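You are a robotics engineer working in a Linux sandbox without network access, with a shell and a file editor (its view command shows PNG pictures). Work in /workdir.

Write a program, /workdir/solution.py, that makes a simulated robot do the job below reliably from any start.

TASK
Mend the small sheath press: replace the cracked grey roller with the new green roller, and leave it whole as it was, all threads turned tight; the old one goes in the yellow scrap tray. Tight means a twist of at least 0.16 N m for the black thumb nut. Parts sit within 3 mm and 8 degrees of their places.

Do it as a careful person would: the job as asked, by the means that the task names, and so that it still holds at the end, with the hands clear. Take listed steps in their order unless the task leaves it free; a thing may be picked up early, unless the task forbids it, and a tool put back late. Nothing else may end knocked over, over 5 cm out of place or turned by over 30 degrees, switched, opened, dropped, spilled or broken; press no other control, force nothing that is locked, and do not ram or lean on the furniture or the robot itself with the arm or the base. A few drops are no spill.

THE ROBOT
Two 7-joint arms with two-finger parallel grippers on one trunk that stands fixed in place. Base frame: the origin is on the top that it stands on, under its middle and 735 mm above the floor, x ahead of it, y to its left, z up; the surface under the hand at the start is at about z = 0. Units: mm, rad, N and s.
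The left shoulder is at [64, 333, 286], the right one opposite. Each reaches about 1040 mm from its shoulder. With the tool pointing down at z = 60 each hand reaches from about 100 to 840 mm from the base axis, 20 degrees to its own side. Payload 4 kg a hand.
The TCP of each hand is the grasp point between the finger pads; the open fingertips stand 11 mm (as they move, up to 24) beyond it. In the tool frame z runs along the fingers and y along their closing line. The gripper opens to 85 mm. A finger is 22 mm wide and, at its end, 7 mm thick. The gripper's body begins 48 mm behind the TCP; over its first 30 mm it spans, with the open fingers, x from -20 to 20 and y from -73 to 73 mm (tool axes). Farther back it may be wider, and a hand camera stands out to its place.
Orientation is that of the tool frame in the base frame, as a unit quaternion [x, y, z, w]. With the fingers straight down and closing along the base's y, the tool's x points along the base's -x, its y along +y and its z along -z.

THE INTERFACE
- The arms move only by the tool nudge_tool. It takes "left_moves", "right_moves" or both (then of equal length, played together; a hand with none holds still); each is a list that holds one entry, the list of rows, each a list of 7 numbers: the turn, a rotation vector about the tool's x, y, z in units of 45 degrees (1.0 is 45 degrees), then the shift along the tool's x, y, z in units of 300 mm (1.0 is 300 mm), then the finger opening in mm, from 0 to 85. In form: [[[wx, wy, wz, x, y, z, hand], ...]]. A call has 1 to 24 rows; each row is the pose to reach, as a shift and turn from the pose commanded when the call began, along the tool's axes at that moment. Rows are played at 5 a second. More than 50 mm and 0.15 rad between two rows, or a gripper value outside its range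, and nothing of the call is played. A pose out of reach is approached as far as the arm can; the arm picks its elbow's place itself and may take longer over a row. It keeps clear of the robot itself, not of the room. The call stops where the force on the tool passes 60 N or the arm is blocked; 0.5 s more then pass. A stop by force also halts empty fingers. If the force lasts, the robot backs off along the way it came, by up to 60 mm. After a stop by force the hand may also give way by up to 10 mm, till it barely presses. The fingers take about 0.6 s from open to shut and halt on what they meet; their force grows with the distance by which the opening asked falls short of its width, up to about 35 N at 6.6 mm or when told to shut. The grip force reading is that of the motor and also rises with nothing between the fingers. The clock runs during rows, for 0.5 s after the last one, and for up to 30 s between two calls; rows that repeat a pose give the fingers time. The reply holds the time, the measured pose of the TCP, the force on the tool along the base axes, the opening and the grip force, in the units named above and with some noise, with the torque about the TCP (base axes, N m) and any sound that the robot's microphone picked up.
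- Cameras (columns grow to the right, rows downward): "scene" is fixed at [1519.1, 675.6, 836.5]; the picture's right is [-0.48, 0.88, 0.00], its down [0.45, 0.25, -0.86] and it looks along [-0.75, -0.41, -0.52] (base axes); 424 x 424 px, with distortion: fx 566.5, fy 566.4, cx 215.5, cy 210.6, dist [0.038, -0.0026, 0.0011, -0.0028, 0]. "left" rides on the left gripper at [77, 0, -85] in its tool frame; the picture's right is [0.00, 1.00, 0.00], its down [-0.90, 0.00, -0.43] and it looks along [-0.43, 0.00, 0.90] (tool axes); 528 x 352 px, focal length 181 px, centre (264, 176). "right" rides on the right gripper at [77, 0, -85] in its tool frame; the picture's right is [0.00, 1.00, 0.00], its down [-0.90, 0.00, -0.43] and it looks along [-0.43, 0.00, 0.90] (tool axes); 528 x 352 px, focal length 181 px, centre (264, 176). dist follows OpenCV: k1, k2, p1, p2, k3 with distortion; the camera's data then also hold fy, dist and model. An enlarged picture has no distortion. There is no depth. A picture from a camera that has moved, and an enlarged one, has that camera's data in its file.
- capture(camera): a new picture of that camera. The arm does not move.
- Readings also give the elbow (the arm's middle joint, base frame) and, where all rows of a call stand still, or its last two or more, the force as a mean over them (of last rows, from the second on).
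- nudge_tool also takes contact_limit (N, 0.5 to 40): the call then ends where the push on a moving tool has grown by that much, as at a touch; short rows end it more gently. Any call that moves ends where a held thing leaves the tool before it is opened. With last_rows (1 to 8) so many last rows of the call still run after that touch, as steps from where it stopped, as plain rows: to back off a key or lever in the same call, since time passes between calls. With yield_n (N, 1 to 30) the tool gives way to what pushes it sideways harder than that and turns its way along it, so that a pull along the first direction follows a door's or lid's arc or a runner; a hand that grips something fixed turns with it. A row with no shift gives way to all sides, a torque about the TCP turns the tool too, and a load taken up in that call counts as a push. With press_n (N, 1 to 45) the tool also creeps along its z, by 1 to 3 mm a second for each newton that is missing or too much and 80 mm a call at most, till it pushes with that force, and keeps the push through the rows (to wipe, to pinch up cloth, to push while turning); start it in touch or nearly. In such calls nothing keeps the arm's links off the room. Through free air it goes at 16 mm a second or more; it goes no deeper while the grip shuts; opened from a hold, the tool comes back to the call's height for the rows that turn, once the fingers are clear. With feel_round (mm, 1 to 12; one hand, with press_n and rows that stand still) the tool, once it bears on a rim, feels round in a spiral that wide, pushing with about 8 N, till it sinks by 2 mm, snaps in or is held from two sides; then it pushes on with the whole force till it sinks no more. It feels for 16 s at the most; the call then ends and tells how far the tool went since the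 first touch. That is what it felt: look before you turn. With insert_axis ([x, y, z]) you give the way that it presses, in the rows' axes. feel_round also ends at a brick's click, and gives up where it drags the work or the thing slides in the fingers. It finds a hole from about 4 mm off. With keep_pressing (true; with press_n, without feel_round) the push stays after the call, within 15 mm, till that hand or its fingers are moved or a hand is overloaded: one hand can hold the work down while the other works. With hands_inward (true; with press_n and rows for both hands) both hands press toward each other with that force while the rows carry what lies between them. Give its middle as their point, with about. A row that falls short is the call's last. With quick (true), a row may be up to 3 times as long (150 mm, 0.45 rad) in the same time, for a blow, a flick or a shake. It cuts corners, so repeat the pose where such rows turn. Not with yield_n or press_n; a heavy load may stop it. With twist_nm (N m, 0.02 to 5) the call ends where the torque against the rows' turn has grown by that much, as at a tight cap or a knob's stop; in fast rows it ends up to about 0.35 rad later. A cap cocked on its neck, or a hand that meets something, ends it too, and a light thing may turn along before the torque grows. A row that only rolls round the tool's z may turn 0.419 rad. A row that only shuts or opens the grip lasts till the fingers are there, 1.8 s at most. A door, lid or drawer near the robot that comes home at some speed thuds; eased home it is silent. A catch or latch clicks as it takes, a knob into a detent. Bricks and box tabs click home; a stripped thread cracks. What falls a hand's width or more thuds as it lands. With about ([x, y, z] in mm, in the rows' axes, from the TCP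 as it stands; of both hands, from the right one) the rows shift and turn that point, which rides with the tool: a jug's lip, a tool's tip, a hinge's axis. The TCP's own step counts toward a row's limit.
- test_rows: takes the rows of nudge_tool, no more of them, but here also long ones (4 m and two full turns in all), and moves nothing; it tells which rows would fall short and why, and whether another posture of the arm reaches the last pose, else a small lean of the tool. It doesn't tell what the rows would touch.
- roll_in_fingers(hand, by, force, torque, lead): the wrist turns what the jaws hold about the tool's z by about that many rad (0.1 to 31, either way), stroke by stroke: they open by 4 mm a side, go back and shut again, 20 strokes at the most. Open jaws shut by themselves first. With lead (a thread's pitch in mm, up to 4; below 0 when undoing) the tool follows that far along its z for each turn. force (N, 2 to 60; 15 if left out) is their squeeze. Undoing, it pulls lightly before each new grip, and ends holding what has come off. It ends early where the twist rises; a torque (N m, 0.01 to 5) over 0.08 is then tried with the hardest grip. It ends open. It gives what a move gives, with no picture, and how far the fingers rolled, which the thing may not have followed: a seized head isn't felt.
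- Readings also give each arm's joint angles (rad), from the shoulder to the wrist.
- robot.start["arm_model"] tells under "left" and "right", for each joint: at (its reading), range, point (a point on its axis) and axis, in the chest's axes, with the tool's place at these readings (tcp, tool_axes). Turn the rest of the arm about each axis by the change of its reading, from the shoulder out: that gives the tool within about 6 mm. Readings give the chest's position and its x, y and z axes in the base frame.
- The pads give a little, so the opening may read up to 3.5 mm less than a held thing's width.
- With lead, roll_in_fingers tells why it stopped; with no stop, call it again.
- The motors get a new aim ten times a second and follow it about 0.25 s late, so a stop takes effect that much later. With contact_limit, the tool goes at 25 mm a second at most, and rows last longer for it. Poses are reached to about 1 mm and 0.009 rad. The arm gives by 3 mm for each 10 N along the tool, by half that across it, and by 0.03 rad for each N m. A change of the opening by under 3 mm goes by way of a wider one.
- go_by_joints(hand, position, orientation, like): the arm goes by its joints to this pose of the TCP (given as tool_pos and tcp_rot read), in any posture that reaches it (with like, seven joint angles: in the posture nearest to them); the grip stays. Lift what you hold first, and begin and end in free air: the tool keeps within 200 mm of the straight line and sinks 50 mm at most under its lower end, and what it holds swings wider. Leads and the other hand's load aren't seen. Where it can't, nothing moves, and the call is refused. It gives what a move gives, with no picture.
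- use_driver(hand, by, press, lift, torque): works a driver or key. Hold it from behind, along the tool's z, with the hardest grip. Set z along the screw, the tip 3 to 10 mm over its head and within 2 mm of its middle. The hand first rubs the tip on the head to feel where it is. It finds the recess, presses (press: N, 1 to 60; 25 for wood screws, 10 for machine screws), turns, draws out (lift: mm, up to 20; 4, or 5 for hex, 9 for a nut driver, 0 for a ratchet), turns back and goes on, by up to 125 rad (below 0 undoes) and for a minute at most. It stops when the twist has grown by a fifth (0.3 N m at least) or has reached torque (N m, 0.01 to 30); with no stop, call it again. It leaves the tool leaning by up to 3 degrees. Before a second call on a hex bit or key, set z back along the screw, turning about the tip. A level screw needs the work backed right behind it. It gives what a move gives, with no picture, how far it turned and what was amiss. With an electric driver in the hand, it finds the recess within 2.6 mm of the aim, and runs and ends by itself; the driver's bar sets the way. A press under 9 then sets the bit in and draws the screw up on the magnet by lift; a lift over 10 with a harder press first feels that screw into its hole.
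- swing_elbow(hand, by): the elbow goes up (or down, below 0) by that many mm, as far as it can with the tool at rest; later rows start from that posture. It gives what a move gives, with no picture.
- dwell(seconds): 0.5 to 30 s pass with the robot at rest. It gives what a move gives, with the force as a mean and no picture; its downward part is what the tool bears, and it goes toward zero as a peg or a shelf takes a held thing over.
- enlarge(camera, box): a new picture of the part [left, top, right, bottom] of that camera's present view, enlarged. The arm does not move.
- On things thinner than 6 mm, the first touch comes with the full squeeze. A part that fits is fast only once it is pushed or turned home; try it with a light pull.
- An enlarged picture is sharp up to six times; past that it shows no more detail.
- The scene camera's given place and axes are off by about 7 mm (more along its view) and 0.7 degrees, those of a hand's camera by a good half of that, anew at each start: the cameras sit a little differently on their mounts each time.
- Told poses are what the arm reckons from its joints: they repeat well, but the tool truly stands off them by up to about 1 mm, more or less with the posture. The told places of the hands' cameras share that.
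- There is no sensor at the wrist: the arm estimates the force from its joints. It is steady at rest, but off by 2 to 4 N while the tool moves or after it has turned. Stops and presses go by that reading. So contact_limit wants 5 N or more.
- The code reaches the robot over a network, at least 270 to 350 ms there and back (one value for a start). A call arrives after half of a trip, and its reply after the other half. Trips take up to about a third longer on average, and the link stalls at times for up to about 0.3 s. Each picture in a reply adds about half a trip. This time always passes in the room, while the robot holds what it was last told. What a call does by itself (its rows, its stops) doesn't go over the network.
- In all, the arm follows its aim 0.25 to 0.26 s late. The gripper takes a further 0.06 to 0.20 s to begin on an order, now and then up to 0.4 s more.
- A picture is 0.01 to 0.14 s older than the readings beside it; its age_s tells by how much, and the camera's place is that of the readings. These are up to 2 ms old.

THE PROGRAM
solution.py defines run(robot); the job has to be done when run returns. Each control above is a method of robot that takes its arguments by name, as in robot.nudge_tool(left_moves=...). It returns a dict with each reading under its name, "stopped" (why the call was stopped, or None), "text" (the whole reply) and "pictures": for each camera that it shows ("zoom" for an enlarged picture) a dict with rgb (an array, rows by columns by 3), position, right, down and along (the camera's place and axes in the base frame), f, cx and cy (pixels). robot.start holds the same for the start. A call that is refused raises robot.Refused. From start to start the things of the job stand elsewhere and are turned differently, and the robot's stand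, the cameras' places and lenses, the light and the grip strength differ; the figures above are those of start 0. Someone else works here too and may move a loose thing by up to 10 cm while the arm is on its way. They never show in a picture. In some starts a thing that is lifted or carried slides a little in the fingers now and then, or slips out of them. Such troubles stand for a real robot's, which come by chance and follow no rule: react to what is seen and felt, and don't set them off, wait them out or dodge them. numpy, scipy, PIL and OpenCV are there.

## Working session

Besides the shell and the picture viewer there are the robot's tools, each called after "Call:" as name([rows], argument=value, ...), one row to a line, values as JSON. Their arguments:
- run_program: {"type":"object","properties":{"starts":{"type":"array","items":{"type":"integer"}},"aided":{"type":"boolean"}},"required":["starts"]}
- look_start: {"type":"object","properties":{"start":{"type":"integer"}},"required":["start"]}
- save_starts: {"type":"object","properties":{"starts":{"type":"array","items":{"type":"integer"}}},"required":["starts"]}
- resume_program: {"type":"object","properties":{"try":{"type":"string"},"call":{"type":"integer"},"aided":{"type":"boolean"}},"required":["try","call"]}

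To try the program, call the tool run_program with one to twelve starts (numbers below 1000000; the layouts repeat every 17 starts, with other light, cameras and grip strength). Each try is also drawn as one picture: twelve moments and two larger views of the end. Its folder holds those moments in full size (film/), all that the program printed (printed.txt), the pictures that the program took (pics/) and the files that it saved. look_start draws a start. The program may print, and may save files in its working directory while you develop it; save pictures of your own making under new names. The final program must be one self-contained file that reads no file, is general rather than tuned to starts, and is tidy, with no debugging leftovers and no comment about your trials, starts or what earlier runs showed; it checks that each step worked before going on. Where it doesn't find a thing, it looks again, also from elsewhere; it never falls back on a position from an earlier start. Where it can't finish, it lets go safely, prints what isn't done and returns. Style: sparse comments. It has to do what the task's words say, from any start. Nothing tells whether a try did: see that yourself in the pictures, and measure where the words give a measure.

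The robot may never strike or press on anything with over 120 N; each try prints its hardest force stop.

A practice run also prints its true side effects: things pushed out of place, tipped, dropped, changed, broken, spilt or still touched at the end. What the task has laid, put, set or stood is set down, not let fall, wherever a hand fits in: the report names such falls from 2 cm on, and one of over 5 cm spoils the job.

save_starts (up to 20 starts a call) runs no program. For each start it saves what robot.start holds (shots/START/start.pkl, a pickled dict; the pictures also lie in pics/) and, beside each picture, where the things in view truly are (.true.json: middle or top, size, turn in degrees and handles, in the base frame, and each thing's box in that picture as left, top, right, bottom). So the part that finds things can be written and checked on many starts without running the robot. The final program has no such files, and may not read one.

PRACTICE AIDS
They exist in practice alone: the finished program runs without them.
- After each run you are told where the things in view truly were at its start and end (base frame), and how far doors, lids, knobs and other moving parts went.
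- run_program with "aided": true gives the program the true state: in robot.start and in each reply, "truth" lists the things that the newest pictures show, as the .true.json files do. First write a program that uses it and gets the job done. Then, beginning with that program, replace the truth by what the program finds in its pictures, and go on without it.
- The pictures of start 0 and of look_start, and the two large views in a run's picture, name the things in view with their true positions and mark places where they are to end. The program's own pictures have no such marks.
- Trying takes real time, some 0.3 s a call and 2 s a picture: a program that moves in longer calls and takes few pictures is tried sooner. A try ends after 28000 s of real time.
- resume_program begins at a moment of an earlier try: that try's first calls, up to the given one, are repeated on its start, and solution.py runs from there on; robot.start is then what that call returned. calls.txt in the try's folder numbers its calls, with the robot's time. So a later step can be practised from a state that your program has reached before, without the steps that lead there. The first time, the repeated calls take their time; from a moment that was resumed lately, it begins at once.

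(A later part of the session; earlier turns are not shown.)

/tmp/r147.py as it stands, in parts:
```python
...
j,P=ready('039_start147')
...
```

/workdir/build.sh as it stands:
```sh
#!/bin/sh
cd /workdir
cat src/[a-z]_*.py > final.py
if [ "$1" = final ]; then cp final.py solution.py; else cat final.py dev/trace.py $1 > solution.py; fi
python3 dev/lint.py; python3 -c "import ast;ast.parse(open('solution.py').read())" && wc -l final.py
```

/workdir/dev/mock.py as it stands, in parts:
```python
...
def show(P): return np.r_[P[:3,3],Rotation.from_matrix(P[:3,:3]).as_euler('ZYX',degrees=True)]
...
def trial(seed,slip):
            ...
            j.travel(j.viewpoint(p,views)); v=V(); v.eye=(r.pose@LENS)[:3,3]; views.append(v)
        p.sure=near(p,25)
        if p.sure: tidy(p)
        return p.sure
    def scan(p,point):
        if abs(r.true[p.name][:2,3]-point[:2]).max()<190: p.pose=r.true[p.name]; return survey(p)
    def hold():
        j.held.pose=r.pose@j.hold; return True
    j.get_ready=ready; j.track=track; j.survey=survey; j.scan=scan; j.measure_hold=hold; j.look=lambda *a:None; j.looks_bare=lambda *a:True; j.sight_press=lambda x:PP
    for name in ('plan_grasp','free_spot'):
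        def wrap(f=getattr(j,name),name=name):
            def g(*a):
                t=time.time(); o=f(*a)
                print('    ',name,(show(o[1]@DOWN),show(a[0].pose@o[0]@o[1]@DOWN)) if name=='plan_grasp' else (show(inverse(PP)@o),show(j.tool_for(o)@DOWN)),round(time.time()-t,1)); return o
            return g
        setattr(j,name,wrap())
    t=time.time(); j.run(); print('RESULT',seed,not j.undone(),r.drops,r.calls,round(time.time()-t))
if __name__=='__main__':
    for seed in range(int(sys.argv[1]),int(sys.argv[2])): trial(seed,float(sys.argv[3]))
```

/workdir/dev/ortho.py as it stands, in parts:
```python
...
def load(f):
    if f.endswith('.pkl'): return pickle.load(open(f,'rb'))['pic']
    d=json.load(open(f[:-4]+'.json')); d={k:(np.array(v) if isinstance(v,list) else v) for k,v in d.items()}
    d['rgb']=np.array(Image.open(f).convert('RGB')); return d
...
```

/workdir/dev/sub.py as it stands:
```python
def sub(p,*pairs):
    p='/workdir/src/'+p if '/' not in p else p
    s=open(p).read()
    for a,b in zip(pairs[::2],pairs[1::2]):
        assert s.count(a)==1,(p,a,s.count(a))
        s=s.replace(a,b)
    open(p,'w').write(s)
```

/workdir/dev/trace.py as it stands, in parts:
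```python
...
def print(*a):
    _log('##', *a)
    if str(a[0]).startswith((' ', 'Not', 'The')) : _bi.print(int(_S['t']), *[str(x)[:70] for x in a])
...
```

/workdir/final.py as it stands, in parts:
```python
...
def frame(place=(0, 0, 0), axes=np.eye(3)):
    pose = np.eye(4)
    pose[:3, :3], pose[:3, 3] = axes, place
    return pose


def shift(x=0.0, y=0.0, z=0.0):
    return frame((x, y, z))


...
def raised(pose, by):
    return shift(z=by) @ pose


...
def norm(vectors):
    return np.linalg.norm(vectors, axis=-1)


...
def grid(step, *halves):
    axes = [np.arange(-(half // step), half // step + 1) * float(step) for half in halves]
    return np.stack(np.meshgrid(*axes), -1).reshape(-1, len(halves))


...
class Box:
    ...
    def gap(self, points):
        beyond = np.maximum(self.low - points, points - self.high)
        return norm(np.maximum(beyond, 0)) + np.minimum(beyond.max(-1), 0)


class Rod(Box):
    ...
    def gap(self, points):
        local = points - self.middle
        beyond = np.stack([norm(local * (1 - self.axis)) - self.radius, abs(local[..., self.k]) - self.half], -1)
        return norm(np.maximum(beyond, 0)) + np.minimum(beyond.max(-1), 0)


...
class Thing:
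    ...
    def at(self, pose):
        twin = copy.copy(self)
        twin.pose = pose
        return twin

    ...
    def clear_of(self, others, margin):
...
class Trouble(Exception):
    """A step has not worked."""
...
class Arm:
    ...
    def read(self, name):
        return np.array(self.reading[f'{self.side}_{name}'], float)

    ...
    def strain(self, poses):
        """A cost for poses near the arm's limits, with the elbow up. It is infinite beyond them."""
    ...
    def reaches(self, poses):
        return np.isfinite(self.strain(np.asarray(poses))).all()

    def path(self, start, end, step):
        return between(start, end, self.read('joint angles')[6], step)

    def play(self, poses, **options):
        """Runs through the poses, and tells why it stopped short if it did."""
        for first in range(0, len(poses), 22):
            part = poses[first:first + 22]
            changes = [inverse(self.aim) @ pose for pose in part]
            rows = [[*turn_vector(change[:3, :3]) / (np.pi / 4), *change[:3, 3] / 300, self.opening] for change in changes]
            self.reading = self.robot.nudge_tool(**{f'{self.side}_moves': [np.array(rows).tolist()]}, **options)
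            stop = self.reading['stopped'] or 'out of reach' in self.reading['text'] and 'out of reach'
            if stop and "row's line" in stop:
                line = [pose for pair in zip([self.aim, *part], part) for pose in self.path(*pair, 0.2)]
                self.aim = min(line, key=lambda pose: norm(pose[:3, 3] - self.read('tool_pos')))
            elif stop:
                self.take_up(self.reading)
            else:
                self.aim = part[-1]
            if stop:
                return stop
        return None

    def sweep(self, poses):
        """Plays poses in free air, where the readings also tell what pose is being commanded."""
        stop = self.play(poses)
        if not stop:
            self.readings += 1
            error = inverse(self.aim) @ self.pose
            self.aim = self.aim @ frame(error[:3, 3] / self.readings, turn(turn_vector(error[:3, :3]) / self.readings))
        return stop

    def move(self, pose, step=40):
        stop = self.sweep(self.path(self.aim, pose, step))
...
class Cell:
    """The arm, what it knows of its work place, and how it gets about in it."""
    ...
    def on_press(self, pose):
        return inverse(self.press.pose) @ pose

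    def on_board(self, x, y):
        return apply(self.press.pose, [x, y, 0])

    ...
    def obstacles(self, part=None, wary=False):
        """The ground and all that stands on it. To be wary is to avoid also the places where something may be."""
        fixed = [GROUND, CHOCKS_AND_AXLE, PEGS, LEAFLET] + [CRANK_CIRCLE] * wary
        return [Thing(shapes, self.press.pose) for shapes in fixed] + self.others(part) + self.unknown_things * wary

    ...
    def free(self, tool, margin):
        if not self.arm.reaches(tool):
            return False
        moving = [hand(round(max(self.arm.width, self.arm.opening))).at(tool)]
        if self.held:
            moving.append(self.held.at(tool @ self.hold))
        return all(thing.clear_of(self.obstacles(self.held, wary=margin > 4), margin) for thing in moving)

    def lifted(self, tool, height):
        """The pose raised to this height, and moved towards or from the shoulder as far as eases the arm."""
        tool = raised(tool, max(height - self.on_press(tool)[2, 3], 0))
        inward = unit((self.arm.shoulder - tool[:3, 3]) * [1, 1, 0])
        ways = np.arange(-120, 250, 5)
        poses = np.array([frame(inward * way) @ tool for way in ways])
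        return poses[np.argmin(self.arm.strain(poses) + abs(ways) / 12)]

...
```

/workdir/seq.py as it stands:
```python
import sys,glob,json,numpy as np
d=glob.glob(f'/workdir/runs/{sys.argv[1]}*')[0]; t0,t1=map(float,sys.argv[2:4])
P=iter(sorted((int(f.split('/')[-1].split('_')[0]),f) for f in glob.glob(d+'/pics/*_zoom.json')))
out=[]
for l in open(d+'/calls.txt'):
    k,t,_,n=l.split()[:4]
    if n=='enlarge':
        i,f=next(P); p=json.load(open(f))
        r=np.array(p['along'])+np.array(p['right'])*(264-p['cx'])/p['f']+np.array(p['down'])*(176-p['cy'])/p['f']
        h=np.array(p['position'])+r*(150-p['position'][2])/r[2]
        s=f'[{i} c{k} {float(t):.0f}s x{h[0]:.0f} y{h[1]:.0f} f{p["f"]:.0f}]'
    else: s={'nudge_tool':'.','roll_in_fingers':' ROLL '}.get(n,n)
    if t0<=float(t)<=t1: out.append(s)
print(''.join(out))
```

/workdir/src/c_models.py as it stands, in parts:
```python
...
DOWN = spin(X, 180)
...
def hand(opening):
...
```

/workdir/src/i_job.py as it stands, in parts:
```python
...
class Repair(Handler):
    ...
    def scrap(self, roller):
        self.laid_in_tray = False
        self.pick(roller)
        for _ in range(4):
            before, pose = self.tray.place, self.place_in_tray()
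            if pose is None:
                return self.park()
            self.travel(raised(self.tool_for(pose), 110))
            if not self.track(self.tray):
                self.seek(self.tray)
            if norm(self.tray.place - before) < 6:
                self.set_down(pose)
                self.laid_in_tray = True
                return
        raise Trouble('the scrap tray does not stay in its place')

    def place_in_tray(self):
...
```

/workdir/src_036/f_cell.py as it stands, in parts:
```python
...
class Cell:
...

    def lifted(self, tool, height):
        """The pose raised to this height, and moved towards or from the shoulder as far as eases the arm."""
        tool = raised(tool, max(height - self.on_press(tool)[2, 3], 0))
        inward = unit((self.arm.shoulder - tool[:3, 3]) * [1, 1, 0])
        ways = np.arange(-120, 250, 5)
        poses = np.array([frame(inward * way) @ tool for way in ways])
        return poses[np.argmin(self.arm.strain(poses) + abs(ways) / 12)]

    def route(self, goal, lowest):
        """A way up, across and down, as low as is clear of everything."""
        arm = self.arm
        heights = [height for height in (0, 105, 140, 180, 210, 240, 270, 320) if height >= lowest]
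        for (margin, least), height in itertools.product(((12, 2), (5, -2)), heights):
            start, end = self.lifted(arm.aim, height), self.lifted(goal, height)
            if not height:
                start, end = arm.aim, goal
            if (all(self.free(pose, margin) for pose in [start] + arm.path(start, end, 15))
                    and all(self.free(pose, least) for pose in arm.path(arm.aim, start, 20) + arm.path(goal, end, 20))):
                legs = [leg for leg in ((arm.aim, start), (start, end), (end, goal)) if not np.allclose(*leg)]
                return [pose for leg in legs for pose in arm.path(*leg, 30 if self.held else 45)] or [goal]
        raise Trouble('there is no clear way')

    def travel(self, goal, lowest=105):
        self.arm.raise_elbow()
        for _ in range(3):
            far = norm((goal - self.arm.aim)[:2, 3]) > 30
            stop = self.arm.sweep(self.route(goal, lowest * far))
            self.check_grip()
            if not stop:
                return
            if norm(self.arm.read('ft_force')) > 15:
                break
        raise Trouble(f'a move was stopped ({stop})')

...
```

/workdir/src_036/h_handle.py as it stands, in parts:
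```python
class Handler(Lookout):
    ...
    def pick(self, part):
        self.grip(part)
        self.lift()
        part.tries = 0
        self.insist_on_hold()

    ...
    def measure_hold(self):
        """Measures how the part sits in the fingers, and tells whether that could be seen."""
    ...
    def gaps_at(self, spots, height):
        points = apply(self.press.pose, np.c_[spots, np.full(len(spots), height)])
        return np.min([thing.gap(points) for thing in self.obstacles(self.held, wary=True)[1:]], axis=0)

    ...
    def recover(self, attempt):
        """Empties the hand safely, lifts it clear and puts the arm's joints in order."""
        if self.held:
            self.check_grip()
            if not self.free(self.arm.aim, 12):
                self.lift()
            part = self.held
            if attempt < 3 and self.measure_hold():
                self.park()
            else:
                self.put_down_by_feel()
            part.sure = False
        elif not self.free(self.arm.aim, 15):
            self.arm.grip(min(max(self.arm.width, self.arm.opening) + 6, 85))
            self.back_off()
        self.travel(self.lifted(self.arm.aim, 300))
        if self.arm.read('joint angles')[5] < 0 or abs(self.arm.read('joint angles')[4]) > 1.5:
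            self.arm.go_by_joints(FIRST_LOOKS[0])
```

View /workdir/pics/m.png

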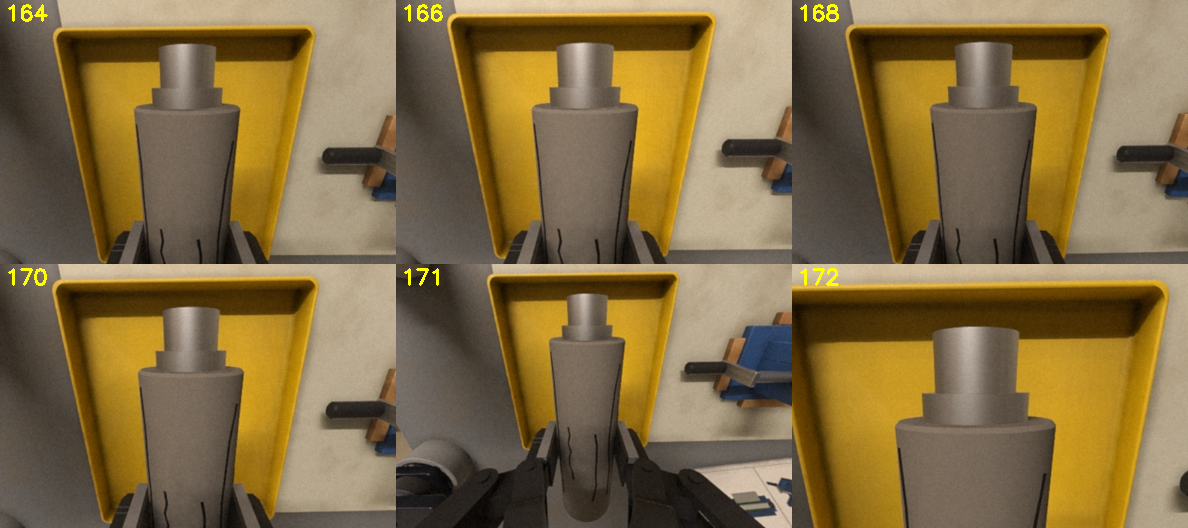

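```bash
cd /workdir && cat > /tmp/y.py <<'E'
import sys,glob,json,numpy as np
for run in sys.argv[1:]:
    d=glob.glob(f'/workdir/runs/{run}*')[0]
    P=iter(sorted((int(f.split('/')[-1].split('_')[0]),f) for f in glob.glob(d+'/pics/*_zoom.json')))
    out=[];rolls=0;last=0
    for l in open(d+'/calls.txt'):
        k,t,_,n=l.split()[:4]; t=float(t)
        if n=='enlarge':
            i,f=next(P); p=json.load(open(f))
            r=np.array(p['along'])+np.array(p['right'])*(264-p['cx'])/p['f']+np.array(p['down'])*(176-p['cy'])/p['f']
            h=np.array(p['position'])+r*(20-p['position'][2])/r[2]
            yaw=np.degrees(np.arctan2(p['right'][1],p['right'][0]))-90
            if rolls in(3,6) and p['position'][2]<260 and h[1]>290 and h[0]<455: out.append(f'[{i} {t:.0f}s x{h[0]:.0f} y{h[1]:.0f} yaw{yaw:.0f}]')
        if n=='roll_in_fingers': rolls+=1; out.append(f' R{t-last:.0f} ')
        last=t
    print(run,''.join(out))
E
python3 /tmp/y.py 039_start121 039_start125 039_start139 039_start124; python3 seq.py 039_start121 850 1030; grep -n "BOARD\b\|PEGS =\|LEAFLET_EDGE =" -A1 src/c_models.py | head -20
```

```text
039_start121  R70  R62  R60 [64 310s x392 y328 yaw-180][67 320s x348 y329 yaw-180][69 329s x348 y327 yaw-150][71 331s x340 y319 yaw-150][79 341s x352 y326 yaw-150] R68  R77  R58 [95 571s x437 y327 yaw-180][97 573s x426 y325 yaw-180][103 582s x439 y326 yaw-180][135 626s x454 y325 yaw-180][232 777s x444 y325 yaw-180][316 918s x351 y324 yaw-180][321 927s x326 y324 yaw-180][342 964s x441 y327 yaw-180][347 974s x415 y325 yaw-180] R50  R49  R72  R48  R48  R48  R11  R15 
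039_start125  R70  R62  R60 [64 308s x392 y329 yaw-180][66 309s x381 y333 yaw-180][73 317s x396 y332 yaw-180] R69  R76  R58 [89 545s x437 y328 yaw-180][91 547s x426 y333 yaw-180][97 554s x442 y332 yaw-180][128 595s x453 y334 yaw-180][206 714s x441 y335 yaw-180][306 877s x396 y333 yaw-180][311 885s x369 y334 yaw-180][332 918s x442 y332 yaw-180][337 926s x415 y334 yaw-180] R64  R64  R48  R48  R48  R18  R22 
039_start139  R70  R62  R60 [69 316s x392 y328 yaw-180][71 318s x379 y332 yaw-180][78 326s x392 y330 yaw-180] R68  R77  R58 [94 556s x438 y328 yaw-180][96 558s x423 y331 yaw-180][102 566s x438 y331 yaw-180][134 609s x451 y332 yaw-180][212 729s x439 y332 yaw-180][343 963s x393 y331 yaw-180][348 972s x367 y333 yaw-180][369 1008s x437 y331 yaw-180][374 1016s x411 y333 yaw-181] R64  R64  R63  R63  R18  R28 
039_start124  R71  R62  R61 [64 310s x393 y329 yaw-180][66 312s x383 y333 yaw-180][73 320s x397 y333 yaw-180] R69  R77  R58 [89 551s x436 y329 yaw-180][91 553s x428 y333 yaw-180][97 562s x441 y334 yaw-180][225 754s x444 y334 yaw-179][349 1000s x397 y332 yaw-180][354 1009s x371 y335 yaw-180][375 1044s x441 y334 yaw-180][380 1052s x417 y335 yaw-180] R64  R64  R63  R63  R19  R29 
.[279 c253 851s x782 y332 f247]....[284 c258 859s x790 y332 f190][285 c259 860s x794 y332 f535].[288 c261 864s x610 y175 f190][289 c262 864s x700 y175 f539][290 c263 865s x681 y175 f816].........[300 c273 879s x627 y180 f316].[302 c275 883s x607 y173 f517]..[305 c278 894s x500 y178 f677]..[308 c281 901s x514 y190 f1078].[310 c283 905s x670 y190 f1084]..[314 c286 912s x656 y180 f670].[316 c288 918s x412 y327 f1078]....[321 c293 927s x421 y327 f1078].[323 c295 932s x421 y174 f1078][324 c296 932s x481 y176 f848]............[337 c309 956s x456 y183 f1078].[340 c311 959s x462 y210 f752].[342 c313 964s x501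 y329 f1078]....[347 c318 974s x510 y329 f1078].[349 c320 979s x652 y175 f1078][350 c321 980s x693 y175 f1078]............[363 c334 1002s x689 y181 f1072].[365 c336 1006s x698 y206 f786].[368 c338 1012s x447 y175 f1078]..
17:BOARD = Box((-415, 385), (-136, 199), (-12, 0), 'board')
18:GROUND = [BOARD, Box((-500, 600), (-300, 210), (-40, -12))]
19-CHOCKS_AND_AXLE = [Box(about(120), about(62), (0, 12)), Rod(0, 10, (-134, -84), at=(0, 0, 56))]
20:PEGS = [Box(x, y, (0, 22)) for x in ((278, 286), (306, 314)) for y in sides(73, 81)]
21-CRANK_CIRCLE = [Rod(0, 48, (-182, -126), at=(0, 0, 56))]
22:LEAFLET_EDGE = -150
23-LEAFLET = [Box((-220, 400), (LEAFLET_EDGE - 25 * k - 40, LEAFLET_EDGE - 25 * k), (90 * k - 12, 90 * k + 78)) for k in range(3)]
```

```bash
cd /workdir && python3 - <<'E'
exec(open('dev/sub.py').read())
sub('i_job.py',
"""        self.pick(roller)
        for _ in range(4):
            before, pose = self.tray.place, self.place_in_tray()
            if pose is None:
                return self.park()
""",
'''        self.pick(roller)
        self.park()

    def park(self):
        """The old roller goes into the tray if the grip allows that, and all else onto the board."""
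        if self.held is not self.old or self.tray.pose is None:
            return super().park()
        for _ in range(4):
            before, pose = self.tray.place, self.place_in_tray()
            if pose is None:
                return super().park()
''',
"if norm(self.tray.place - before) < 6:", "if norm(self.tray.place - before) < 11:")
sub('h_handle.py', "if attempt < 3 and self.measure_hold():", "if attempt % 3 and self.measure_hold():")
E
./build.sh final; cat >> /tmp/r147.py <<'E'
print('--- wider spots')
for spots in (grid(20, 300, 80) + [0, 40], grid(20, 360, 130) + [0, 30]):
    tools = np.array([frame(j.on_board(*spot) + 20 * Z, j.facing) for spot in spots])
    a=[j.free(raised(t,150),12) for t in tools]; b=[hand(85).at(t).clear_of(j.obstacles(j.held, wary=True)[1:], 5) for t in tools]
    g=j.gaps_at(spots,30); s=j.arm.strain(tools)
    print(sum(a),sum(b),[(tuple(p),round(x),round(y,1)) for p,u,v,x,y in zip(spots,a,b,g,s) if u and v][:20])
E
python3 /tmp/r147.py | tail -4; cat dev/off.py | head -20
```

```text
1702 final.py
put_down_by_feel Trouble('there is no room for the grey roller') 0.8662312030792236
--- wider spots
153 24 []
272 99 [((np.float64(-360.0), np.float64(-90.0)), 27, np.float64(0.7)), ((np.float64(-340.0), np.float64(-90.0)), 27, np.float64(0.5)), ((np.float64(-320.0), np.float64(-90.0)), 26, np.float64(0.4)), ((np.float64(-360.0), np.float64(-50.0)), 27, np.float64(1.1)), ((np.float64(-340.0), np.float64(-50.0)), 27, np.float64(0.9)), ((np.float64(-360.0), np.float64(-30.0)), 27, np.float64(1.4)), ((np.float64(-340.0), np.float64(-30.0)), 27, np.float64(1.2)), ((np.float64(-360.0), np.float64(-10.0)), 27, np.float64(inf)), ((np.float64(-340.0), np.float64(-10.0)), 27, np.float64(inf)), ((np.float64(-360.0), np.float64(10.0)), 27, np.float64(inf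)), ((np.float64(-340.0), np.float64(10.0)), 27, np.float64(inf)), ((np.float64(-360.0), np.float64(70.0)), 20, np.float64(inf)), ((np.float64(-340.0), np.float64(70.0)), 20, np.float64(inf)), ((np.float64(-360.0), np.float64(90.0)), 1, np.float64(inf)), ((np.float64(-340.0), np.float64(90.0)), 0, np.float64(inf)), ((np.float64(-360.0), np.float64(110.0)), 17, np.float64(inf)), ((np.float64(-340.0), np.float64(110.0)), 17, np.float64(inf)), ((np.float64(-200.0), np.float64(130.0)), 16, np.float64(0.3)), ((np.float64(-180.0), np.float64(130.0)), 14, np.float64(0.1)), ((np.float64(-160.0), np.float64(130.0)), 19, np.float64(0.0))]
import pickle,glob,sys,time
exec(''.join(open(f).read() for f in sorted(glob.glob('/workdir/src/[a-z]_*.py'))))
np.set_printoptions(precision=2,suppress=True,linewidth=200)
def lv(run,k):
    f=glob.glob(f'/workdir/runs/{run}*/v{k:04d}.pkl')[0]; d=pickle.load(open(f,'rb'))
    pic=dict(d['pic']); pic['rgb']=cv2.imdecode(pic['rgb'],-1)
    View.mount=d['mount']; View.white=d['white']
    v=View(pic,d['w']); v.d=d; v.file=f
    j=Repair(None); v.job=j
    if d['press'] is not None: j.press=Thing(PRESS,d['press'])
    for p in j.parts:
        p.pose=d['parts'].get(p.name)
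        if p.name==d['held']: j.held=p; j.hold=d['hold']; p.pose=v.tool@j.hold
    v.part={p.name:p for p in j.parts}
    return v
def draw(v,things=None,sc=2,hand=False,gamma=0.7,label=None):
    if things is None: things=[t for t in [v.job.press]+v.job.parts if t is not None and t.pose is not None]
    im=cv2.resize(np.uint8(255*(v.rgb/255)**gamma),None,fx=sc,fy=sc,interpolation=cv2.INTER_CUBIC)
    for t in list(things)+[v.hand]*hand:
        p,px,n=v.outline(t,[o for o in things if o is not t])
```

```bash
cd /workdir && cat > /tmp/m2.py <<'E'
import sys
sys.argv=['x']
src=open('/workdir/dev/mock.py').read().split("if __name__")[0]
src=src.replace("    j.get_ready=ready;","""    flips=[0]
    plain=track
    def track(p):
        if isinstance(p,Tray) and flips[0]<N:
            flips[0]+=1; p.pose=shift(0,JUMP*(flips[0]%2))@r.true[p.name]; p.sure=True; return True
        return plain(p)
    j.get_ready=ready;""")
exec(src)
for JUMP,N in ((7,99),(14,15)): print('JUMP',JUMP); trial(3,0.0)
E
(timeout 250 python3 -u /tmp/m2.py 2>&1 | grep -E "JUMP|RESULT|^  [a-z]|Error|Trace|scrapping|Not done|!!" ) > /tmp/a.txt & (timeout 250 python3 -u dev/mock.py 0 5 0.1 2>&1 | grep -E "RESULT|Error|Trace|Not done|no room|!!" | uniq -c) > /tmp/b.txt; wait; cat /tmp/a.txt /tmp/b.txt
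```

```text
JUMP 7
scrapping the grey roller
RESULT 3 True [] 240 10
JUMP 14
scrapping the grey roller
  the scrap tray does not stay in its place
  the scrap tray does not stay in its place
  the scrap tray does not stay in its place
scrapping the grey roller
  the scrap tray does not stay in its place
RESULT 3 True [] 289 10
      1 RESULT 0 True [] 240 10
      1 RESULT 1 True ['grey roller'] 251 9
      1 RESULT 2 True ['top bar'] 254 9
     19   there is no room for the green roller
      1 Not done: the green roller is not in its place; the near block is not in its place; the far block is not in its place; the top bar is not in its place; the near nut is not in its place; the far nut is not in its place; the near nut is not tight; the far nut is not tight
      1 RESULT 3 False ['far nut', 'green roller'] 105 54
      1 RESULT 4 True [] 253 8
```

```bash
cd /workdir && timeout 250 python3 -u dev/mock.py 3 4 0.1 2>&1 | uniq -c | head -70
```

```text
      1 green [813.6 193.9  32.  172.5   0.    0. ] tray [212.7 168.   12.    0.    0.    0. ]
      1 looking for the green roller
      1 looking for the scrap tray
      1 taking off the near nut
      1      plan_grasp (array([ 0. ,  0. , 18.5,  0. ,  0. , -0. ]), array([465. , 179. , 200.8,   0. ,   0. ,  -0. ])) 0.1
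      1      free_spot (array([-185.,  150.,    8.,    0.,    0.,    0.]), array([395. , 329. ,  38.5,   0. ,   0. ,  -0. ])) 0.1
      1 taking off the far nut
      1      plan_grasp (array([ 0. ,  0. , 18.5,  0. ,  0. , -0. ]), array([695. , 179. , 200.8,   0. ,   0. ,  -0. ])) 0.0
      1      free_spot (array([-140.,  150.,    8.,    0.,    0.,    0.]), array([440. , 329. ,  38.5,   0. ,   0. ,  -0. ])) 0.0
      1    DROP far nut [162.2  55.   14.6  33.6  90.    0. ]
      1   the far nut has slipped out
      1 looking for the far nut
      1 taking off the top bar
      1      plan_grasp (array([22. ,  0. , 20.8,  0. ,  0. , -0. ]), array([602. , 179. , 189.8,   0. ,   0. ,  -0. ])) 0.0
      1      free_spot (array([115. , 155. ,   4.9,   0. ,   0. ,   0. ]), array([717. , 334. ,  37.7,   0. ,   0. ,  -0. ])) 0.0
      1 taking off the near block
      1      plan_grasp (array([ 0. ,  0. , 38.2,  0. ,  0. , -0. ]), array([502., 179., 156.,   0.,   0.,  -0.])) 0.0
      1      free_spot (array([-95., 150.,   0.,   0.,   0.,   0.]), array([485. , 329. ,  50.2,   0. ,   0. ,  -0. ])) 0.0
      1 taking off the far block
      1      plan_grasp (array([ 0. ,  0. , 38.2,  0. ,  0. , -0. ]), array([658., 179., 156.,   0.,   0.,  -0.])) 0.0
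      1      free_spot (array([-50., 150.,   0.,   0.,   0.,   0.]), array([530. , 329. ,  50.2,   0. ,   0. ,  -0. ])) 0.0
      1 scrapping the grey roller
      1      plan_grasp (array([ 0.,  0., 14.,  0.,  0., -0.]), array([580., 179., 122.,   0.,   0.,  -0.])) 0.1
      1 looking for the grey roller
      1 fitting the green roller
      1      plan_grasp (array([ -3.6,   0. ,  13.5,   0. , -15. ,  -0. ]), array([810. , 194.4,  45.5,  -7.5, -15. ,  -0. ])) 0.1
      1    DROP green roller [ 190.    18.1   19.9 -131.9    0.     0. ]
      1   the green roller has slipped out
      1 looking for the green roller
      1 fitting the green roller
      1      plan_grasp (array([28.8,  0. , 13.9,  0. , -5. , -0. ]), array([788.1, 219.5,  45.8,  48.6,  -5. ,  -6. ])) 0.9
      1   there is no clear way
      2   there is no room for the green roller
      1   there is no clear way
      2   there is no room for the green roller
      1   there is no clear way
      2   there is no room for the green roller
      1   there is no clear way
      2   there is no room for the green roller
      1   there is no clear way
      2   there is no room for the green roller
      1   there is no clear way
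      2   there is no room for the green roller
      1   there is no clear way
      2   there is no room for the green roller
      1   there is no clear way
      2   there is no room for the green roller
      1   there is no clear way
      2   there is no room for the green roller
      1   there is no clear way
      1   there is no room for the green roller
      1 Not done: the green roller is not in its place; the near block is not in its place; the far block is not in its place; the top bar is not in its place; the near nut is not in its place; the far nut is not in its place; the near nut is not tight; the far nut is not tight
      1 RESULT 3 False ['far nut', 'green roller'] 105 54
```

```bash
cd /workdir && sed -n 1,16p src/c_models.py && cat > /tmp/m3.py <<'E'
import sys
src=open('/workdir/dev/mock.py').read().split("if __name__")[0]
exec(src)
route=Cell.route
def dbg(s,goal,lowest):
    try: return route(s,goal,lowest)
    except Trouble:
        print('AIM',show(s.on_press(s.arm.aim)@DOWN),'GOAL',show(s.on_press(goal)@DOWN),'held',show(s.on_press(s.arm.aim@s.hold)))
        for nm,P in (('start',s.arm.aim),('goal',goal)):
            for h in (105,180,270):
                for p in s.arm.path(P,s.lifted(P,h),30):
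                    t=s.held.at(p@s.hold); hd=hand(round(s.arm.width)).at(p)
                    print(nm,h,show(s.on_press(p))[:3],s.free(p,-2),s.arm.reaches(p),[round(min(o.gap(t.points).min(),o.gap(hd.points).min())) for o in s.obstacles(s.held)][:6])
        sys.exit()
Cell.route=dbg
trial(3,0.1)
E
python3 /tmp/m3.py | sed -n '/AIM/,$p' | head -60
```

```text
# The press's frame has its origin on the work board, x along the rollers and the feed table towards +y.
STUD_X, SLOT_X, STUD_TOP, FRAME_TOP = 115, 78, 172, 117.7
PRESS = (
    [Box(x, y, (12, FRAME_TOP), 'blue') for x in sides(72.2, 83.8) for y in sides(12, 31.8)]
    + [Box(x, y, (102, FRAME_TOP), 'blue') for x in sides(84.2, 104.2) for y in sides(22.3, 31.8)]
    + [Box(x, about(31.8), (102, FRAME_TOP), 'blue') for x in sides(104.2, 125.8)]
    + [Box(about(109), about(49.8), (0, 12), 'blue'), Box(about(71), (24, 74), (74.6, 75.6), 'steel')]
    + [Rod(2, 4, (FRAME_TOP, STUD_TOP), at=(x, 0, 0), bevel=1) for x in about(STUD_X)]
    + [Rod(0, 20, about(66), 'steel', at=(0, 0, 56), bevel=1.5)]
)
FITTED_PARTS = (
    [Box(about(132), about(13), (151.5, 161.5), 'steel'), Rod(0, 20, about(66), 'grey', at=(0, 0, 96))]
    + [Rod(2, 14.6, (167, 178), 'black', at=(x, 0, 0)) for x in about(STUD_X)]
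)
AIM [208.1  40.5  68.8  48.6  -5.   -6. ] GOAL [ 28.8   0.  158.6   0.   -5.   -0. ] held [190.   18.1  54.9  48.1   0.   -6. ]
start 105 [205.7  40.9  86.9] True True [53, 47, 53, 100, 17, 330]
start 105 [203.2  41.3 105. ] True True [71, 63, 69, 101, 5, 335]
start 180 [202.   41.5  96.6] True True [63, 55, 63, 101, 7, 330]
start 180 [195.8  42.4 124.4] False True [91, 81, 88, 106, -6, 336]
start 180 [189.6  43.4 152.2] True True [119, 107, 115, 117, 2, 344]
start 180 [183.4  44.4 180. ] True True [146, 134, 142, 128, -1, 352]
start 270 [199.7  41.8  97.5] True True [64, 55, 65, 101, 5, 328]
start 270 [191.2  43.1 126.3] False True [93, 82, 92, 107, -7, 333]
start 270 [182.7  44.5 155. ] True True [121, 109, 121, 119, -2, 339]
start 270 [174.3  45.8 183.8] False True [150, 138, 149, 130, -1, 346]
start 270 [165.8  47.1 212.5] True True [179, 167, 179, 134, 9, 352]
start 270 [157.3  48.5 241.3] True True [208, 196, 208, 144, 36, 360]
start 270 [148.9  49.8 270. ] True True [236, 224, 238, 158, 64, 371]
goal 105 [ 28.8   0.  158.6] True True [125, 63, 236, 109, 13, 202]
goal 180 [ 28.8   0.  180. ] True True [146, 83, 247, 118, 28, 215]
goal 270 [ 28.8   0.  186.5] True True [153, 90, 250, 121, 28, 220]
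goal 270 [ 28.8   0.  214.3] True True [180, 117, 267, 127, 33, 239]
goal 270 [ 28.8   0.  242.2] True True [208, 144, 286, 131, 54, 259]
goal 270 [ 28.8   0.  270. ] True True [236, 172, 306, 140, 79, 281]
```

```bash
cd /workdir && python3 - <<'E'
exec(open('dev/sub.py').read())
sub('f_cell.py',
'''    def lifted(self, tool, height):
        """The pose raised to this height, and moved towards or from the shoulder as far as eases the arm."""
        tool = raised(tool, max(height - self.on_press(tool)[2, 3], 0))
''',
'''    def above(self, tool, height):
        return raised(tool, max(height - self.on_press(tool)[2, 3], 0))

    def lifted(self, tool, height):
        """The pose raised to this height, and moved towards or from the shoulder as far as eases the arm."""
        tool = self.above(tool, height)
''',
"""        for (margin, least), height in itertools.product(((12, 2), (5, -2)), heights):
            start, end = self.lifted(arm.aim, height), self.lifted(goal, height)
""",
"""        manners = ((self.lifted, 12, 2), (self.lifted, 5, -2), (self.above, 5, -2))
        for (rise, margin, least), height in itertools.product(manners, heights):
            start, end = rise(arm.aim, height), rise(goal, height)
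""")
E
./build.sh final; export OMP_NUM_THREADS=1
(timeout 330 python3 -u dev/mock.py 3 23 0.1 2>&1 | grep -E "RESULT|Error|Trace|no room|no clear|!!" | uniq -c) > /tmp/a.txt & (timeout 330 python3 -u dev/mock.py 23 43 0.1 2>&1 | grep -E "RESULT|Error|Trace|no room|no clear|!!" | uniq -c) > /tmp/b.txt; wait; cat /tmp/a.txt /tmp/b.txt | cut -c1-170 | head -90
```

```text
1706 final.py
      1   there is no clear way
      2   there is no room for the green roller
      1   there is no clear way
      2   there is no room for the green roller
      1   there is no clear way
      2   there is no room for the green roller
      1   there is no clear way
      2   there is no room for the green roller
      1   there is no clear way
      2   there is no room for the green roller
      1   there is no clear way
      2   there is no room for the green roller
      1   there is no clear way
      2   there is no room for the green roller
      1   there is no clear way
      2   there is no room for the green roller
      1   there is no clear way
      2   there is no room for the green roller
      1   there is no clear way
      1   there is no room for the green roller
      1 RESULT 3 False ['far nut', 'green roller'] 105 49
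      1 RESULT 4 True [] 253 8
      1    !! hand collides [ -1.5 104.5  65.3  -2.7   0.  -39. ] ['fixed']
      1   there is no clear way
      2   there is no room for the green roller
      1 RESULT 5 True ['far nut', 'grey roller', 'green roller'] 330 38
      3   there is no clear way
      1 RESULT 6 True ['near block', 'near spring'] 323 20
      1 RESULT 7 True ['far nut', 'green roller'] 261 12
      1 RESULT 8 True [] 251 10
      1 RESULT 9 True ['near nut'] 263 10
      1 RESULT 10 True [] 252 11
      1 RESULT 11 True [] 238 8
      1 RESULT 23 True [] 239 9
      1 RESULT 24 True [] 240 12
     30   there is no clear way
      1 RESULT 25 False ['grey roller'] 107 10
      1 RESULT 26 True ['near block', 'near spring'] 301 14
      1 RESULT 27 False ['top bar', 'grey roller'] 352 28
      1 RESULT 28 True [] 241 8
      1 RESULT 29 True ['top bar'] 253 9
      1 RESULT 30 True [] 239 9
      1 RESULT 31 False ['far block', 'far spring'] 362 45
      1   there is no clear way
      1 RESULT 32 True ['far block'] 280 12
      1 RESULT 33 True [] 240 8
      1 RESULT 34 True ['near block', 'near spring', 'top bar'] 338 17
      1 RESULT 35 True ['near nut', 'far nut'] 317 17
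      1 RESULT 36 True ['green roller'] 248 12
      1 RESULT 37 True ['far nut'] 249 14
      1 RESULT 38 False ['far block', 'far spring', 'far block'] 370 49
```

```bash
cd /workdir && export OMP_NUM_THREADS=1; cat > /tmp/m3.py <<'E'
import sys
src=open('/workdir/dev/mock.py').read().split("if __name__")[0]
exec(src)
route=Cell.route
def dbg(s,goal,lowest):
    try: return route(s,goal,lowest)
    except Trouble:
        print('AIM',show(s.on_press(s.arm.aim)@DOWN),'GOAL',show(s.on_press(goal)@DOWN),'held',s.held and show(s.on_press(s.arm.aim@s.hold)),'w',s.arm.width,s.arm.opening)
        obs=s.obstacles(s.held); print([getattr(o,'name','') for o in obs])
        for nm,P in (('start',s.arm.aim),('goal',goal)):
                for p in [P]+s.arm.path(P,s.above(P,270),30):
                    hd=hand(round(max(s.arm.width,s.arm.opening))).at(p); t=s.held.at(p@s.hold) if s.held else hd
                    print(nm,show(s.on_press(p))[:3],s.free(p,-2),s.arm.reaches(p),[round(o.gap(t.points).min()) for o in obs][:5],[round(o.gap(hd.points).min()) for o in obs][:5])
        sys.exit()
Cell.route=dbg
trial(int(sys.argv[1]),0.1)
E
(python3 /tmp/m3.py 3 | sed -n '/AIM/,$p'; python3 /tmp/m3.py 25 | tail -32) > /tmp/a.txt & (for s in 27 31 38; do echo SEED $s; python3 -u dev/mock.py $s $((s+1)) 0.1 2>&1 | grep -v "^     " | sed -n '/DROP/,$p' | awk '{c[$0]++; if(c[$0]<=2) print}' | tail -32| cut -c1-150; done) > /tmp/b.txt; wait; cat /tmp/a.txt /tmp/b.txt
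```

```text
AIM [208.1  40.5  68.8  48.6  -5.   -6. ] GOAL [ 28.8   0.  158.6   0.   -5.   -0. ] held [190.   18.1  54.9  48.1   0.   -6. ] w 40.0 0
['', '', '', '', '', 'near nut', 'far nut', 'top bar', 'near block', 'far block', 'scrap tray', 'grey roller']
start [208.1  40.5  68.8] True True [35, 33, 37, 99, 33] [44, 73, 66, 136, 16]
start [208.1  40.5  97.5] True True [64, 58, 60, 100, 11] [72, 90, 83, 148, 37]
start [208.1  40.5 126.3] True True [93, 85, 83, 105, 5] [101, 112, 105, 153, 42]
start [208.1  40.5 155. ] True True [121, 113, 109, 116, 15] [130, 136, 130, 158, 55]
start [208.1  40.5 183.8] False False [150, 141, 136, 124, 20] [159, 162, 155, 169, 76]
start [208.1  40.5 212.5] False False [179, 169, 164, 128, 29] [187, 188, 182, 178, 83]
start [208.1  40.5 241.3] False False [208, 198, 191, 137, 49] [216, 215, 210, 182, 94]
start [208.1  40.5 270. ] False False [236, 226, 219, 149, 74] [245, 243, 237, 190, 111]
goal [ 28.8   0.  158.6] True True [125, 63, 236, 145, 13] [136, 124, 269, 109, 38]
goal [ 28.8   0.  186.5] True True [153, 90, 250, 155, 28] [164, 146, 283, 121, 58]
goal [ 28.8   0.  214.3] True True [180, 117, 267, 158, 33] [192, 166, 298, 127, 77]
goal [ 28.8   0.  242.2] True True [208, 144, 286, 166, 54] [219, 188, 315, 131, 90]
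goal [ 28.8   0.  270. ] True True [236, 172, 306, 177, 79] [247, 212, 333, 140, 108]
     free_spot (array([115. , 155. ,   4.9,   0. ,   0. ,   0. ]), array([717. , 334. ,  37.7,   0. ,   0. ,  -0. ])) 0.0
taking off the near block
     plan_grasp (array([ 0. ,  0. , 38.2,  0. ,  0. , -0. ]), array([502., 179., 156.,   0.,   0.,  -0.])) 0.0
     free_spot (array([-95., 150.,   0.,   0.,   0.,   0.]), array([485. , 329. ,  50.2,   0. ,   0. ,  -0. ])) 0.0
taking off the far block
     plan_grasp (array([ 0. ,  0. , 38.2,  0. ,  0. , -0. ]), array([658., 179., 156.,   0.,   0.,  -0.])) 0.0
     free_spot (array([-50., 150.,   0.,   0.,   0.,   0.]), array([530. , 329. ,  50.2,   0. ,   0. ,  -0. ])) 0.0
scrapping the grey roller
     plan_grasp (array([ 0.,  0., 14.,  0.,  0., -0.]), array([580., 179., 122.,   0.,   0.,  -0.])) 0.1
   DROP grey roller [-209.3    3.2   19.9  -79.7    0.     0. ]
  the grey roller has slipped out
looking for the grey roller
scrapping the grey roller
     plan_grasp (array([ 0.,  0., 14.,  0.,  0., -0.]), array([370.7, 182.2,  45.9, -79.7,   0. ,  -0. ])) 0.0
looking for the grey roller
fitting the green roller
     plan_grasp (array([ -2.4,   0. ,  13.8,   0. , -10. ,  -0. ]), array([794.9, 159.8,  45.8,  -3.3, -10. ,  -0. ])) 0.0
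AIM [210.1 -18.1  68.8  -3.3 -10.   -0. ] GOAL [ -2.4   0.  158.5  -0.  -10.   -0. ] held [212.5 -18.2  55.   -3.3   0.    0. ] w 40.0 0
['', '', '', '', '', 'near nut', 'far nut', 'top bar', 'near block', 'far block', 'scrap tray', 'grey roller']
start [210.1 -18.1  68.8] True True [35, 34, 42, 108, 35] [46, 89, 70, 70, 32]
start [210.1 -18.1  97.5] True True [64, 59, 61, 109, 9] [74, 104, 85, 83, 40]
start [210.1 -18.1 126.3] True True [93, 86, 85, 114, 3] [103, 124, 106, 84, 41]
start [210.1 -18.1 155. ] True True [121, 114, 111, 124, 11] [132, 147, 130, 91, 54]
start [210.1 -18.1 183.8] False False [150, 142, 138, 133, 11] [161, 171, 156, 104, 77]
start [210.1 -18.1 212.5] False False [179, 170, 165, 137, 22] [189, 196, 182, 109, 87]
start [210.1 -18.1 241.3] False False [208, 198, 193, 145, 48] [218, 223, 209, 114, 98]
start [210.1 -18.1 270. ] False False [236, 226, 220, 157, 72] [247, 250, 237, 124, 115]
goal [ -2.4   0.  158.5] True True [125, 63, 236, 145, 13] [135, 105, 296, 108, 60]
goal [ -2.4   0.  186.4] True True [153, 90, 250, 155, 28] [163, 126, 308, 120, 79]
goal [ -2.4   0.  214.2] True True [181, 117, 267, 158, 33] [191, 149, 323, 127, 98]
goal [ -2.4   0.  242.1] True True [208, 144, 286, 166, 54] [219, 173, 338, 130, 115]
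goal [ -2.4   0.  270. ] True True [236, 172, 306, 177, 79] [247, 198, 356, 139, 129]
SEED 27
  the top bar has slipped out
looking for the top bar
taking off the near block
taking off the far block
scrapping the grey roller
   DROP grey roller [-170.3  -33.6   19.9   68.1    0.     0. ]
  the grey roller has slipped out
looking for the grey roller
scrapping the grey roller
fitting the green roller
looking for the green roller
fitting the near block
looking for the near block
fitting the far block
looking for the far block
fitting the top bar
  the top bar cannot be gripped where it lies
looking for the near nut
looking for the far nut
looking for the top bar
looking for the near block
looking for the far block
looking for the green roller
looking for the scrap tray
looking for the grey roller
fitting the top bar
  the top bar cannot be gripped where it lies
looking for the near nut
looking for the far nut
looking for the scrap tray
Not done: the top bar is not in its place; the near nut is not in its place; the far nut is not in its place; the near nut is not tight; the far nut i
RESULT 27 False ['top bar', 'grey roller'] 352 25
SEED 31
   DROP far block [130.7 -15.   11.3  21.5  90.    0. ]
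   DROP far spring [ 50.6  77.9  11.2 -98.6 -90.    0. ]
  the far block has slipped out
looking for the far block
looking for the far spring
fitting the far block
  the far block cannot be gripped where it lies
looking for the far block
fitting the far block
  the far block cannot be gripped where it lies
looking for the near nut
looking for the far nut
looking for the top bar
looking for the near block
looking for the far spring
looking for the green roller
looking for the scrap tray
looking for the grey roller
looking for the near nut
looking for the far nut
looking for the top bar
looking for the near block
looking for the green roller
looking for the scrap tray
looking for the grey roller
Not done: the far block is not in its place; the far spring is not in its place; the top bar is not in its place; the near nut is not in its place; th
RESULT 31 False ['far block', 'far spring'] 362 55
SEED 38
   DROP far block [-12.9  68.8  15.8  43.4   0.  -90. ]
   DROP far spring [ 88.4  96.3  11.2 -48.6 -90.    0. ]
  the far block has slipped out
looking for the far block
looking for the far spring
scrapping the grey roller
fitting the green roller
looking for the green roller
fitting the near block
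looking for the near block
fitting the far block
fitting the far block
   DROP far block [155.   -0.1  11.3 -75.7 -90.    0. ]
  the far block has slipped out
looking for the far block
  the far block cannot be gripped where it lies
looking for the near nut
looking for the far nut
looking for the top bar
looking for the near block
looking for the far spring
looking for the green roller
looking for the scrap tray
looking for the grey roller
  the far block cannot be gripped where it lies
looking for the near nut
looking for the far nut
looking for the top bar
looking for the scrap tray
looking for the grey roller
Not done: the far block is not in its place; the far spring is not in its place; the top bar is not in its place; the near nut is not in its place; th
RESULT 38 False ['far block', 'far spring', 'far block'] 370 57
```

```bash
cd /workdir && cp src_036/f_cell.py src/f_cell.py && python3 - <<'E'
exec(open('dev/sub.py').read())
sub('f_cell.py',
'''    def route(self, goal, lowest):
        """A way up, across and down, as low as is clear of everything."""
''',
'''    def route(self, origin, goal, lowest):
        """A way up, across and down, as low as is clear of everything, or None."""
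''',
"start, end = self.lifted(arm.aim, height), self.lifted(goal, height)", "start, end = self.lifted(origin, height), self.lifted(goal, height)",
"start, end = arm.aim, goal", "start, end = origin, goal",
"arm.path(arm.aim, start, 20)", "arm.path(origin, start, 20)",
"((arm.aim, start), (start, end)", "((origin, start), (start, end)",
"""        raise Trouble('there is no clear way')
""",
'''        return None

    def detour(self, goal, lowest):
        """A way that first steps up and aside, for where the press bars the direct rise."""
        for aside, up in itertools.product((0, 60, -60, 120), (40, 80)):
            corner = frame(self.press.pose[:3, :3] @ [0, aside, up]) @ self.arm.aim
            leg = self.arm.path(self.arm.aim, corner, 15)
            rest = all(self.free(pose, 2) for pose in leg) and self.route(corner, goal, lowest)
            if rest:
                return leg + rest
        raise Trouble('there is no clear way')
''',
"stop = self.arm.sweep(self.route(goal, lowest * far))",
"stop = self.arm.sweep(self.route(self.arm.aim, goal, lowest * far) or self.detour(goal, lowest))")
E
./build.sh final; grep -n "route(" src/*.py dev/*.py; export OMP_NUM_THREADS=1
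f() { for s in "$@"; do timeout 100 python3 -u dev/mock.py $s $((s+1)) 0.1 2>&1 | grep -E "RESULT|Error|Trace|no room|no clear|!!" | sort | uniq -c; done; }
f 3 5 32 12 13 > /tmp/a.txt & f 25 6 14 15 16 17 > /tmp/b.txt; wait; cat /tmp/a.txt /tmp/b.txt | cut -c1-150
```

```text
1712 final.py
src/f_cell.py:59:    def route(self, origin, goal, lowest):
src/f_cell.py:78:            rest = all(self.free(pose, 2) for pose in leg) and self.route(corner, goal, lowest)
src/f_cell.py:87:            stop = self.arm.sweep(self.route(self.arm.aim, goal, lowest * far) or self.detour(goal, lowest))
      1 RESULT 3 True ['far nut', 'green roller'] 277 14
      1    !! hand collides [ -1.5 104.5  65.3  -2.7   0.  -39. ] ['fixed']
      1 RESULT 5 True ['far nut', 'grey roller', 'green roller'] 299 47
      1 RESULT 32 True ['far block'] 278 13
      1 RESULT 13 False ['near nut', 'far block', 'far spring'] 356 51
      1 RESULT 25 True ['grey roller', 'far nut'] 290 14
      1 RESULT 6 True ['near block', 'near spring'] 299 21
      1 RESULT 14 True ['far block', 'far spring', 'near block', 'near spring', 'far block', 'far block'] 435 28
      1 RESULT 15 True [] 239 11
      1 RESULT 16 True ['top bar', 'near block', 'top bar'] 299 20
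      1 RESULT 17 False ['top bar'] 362 32
```

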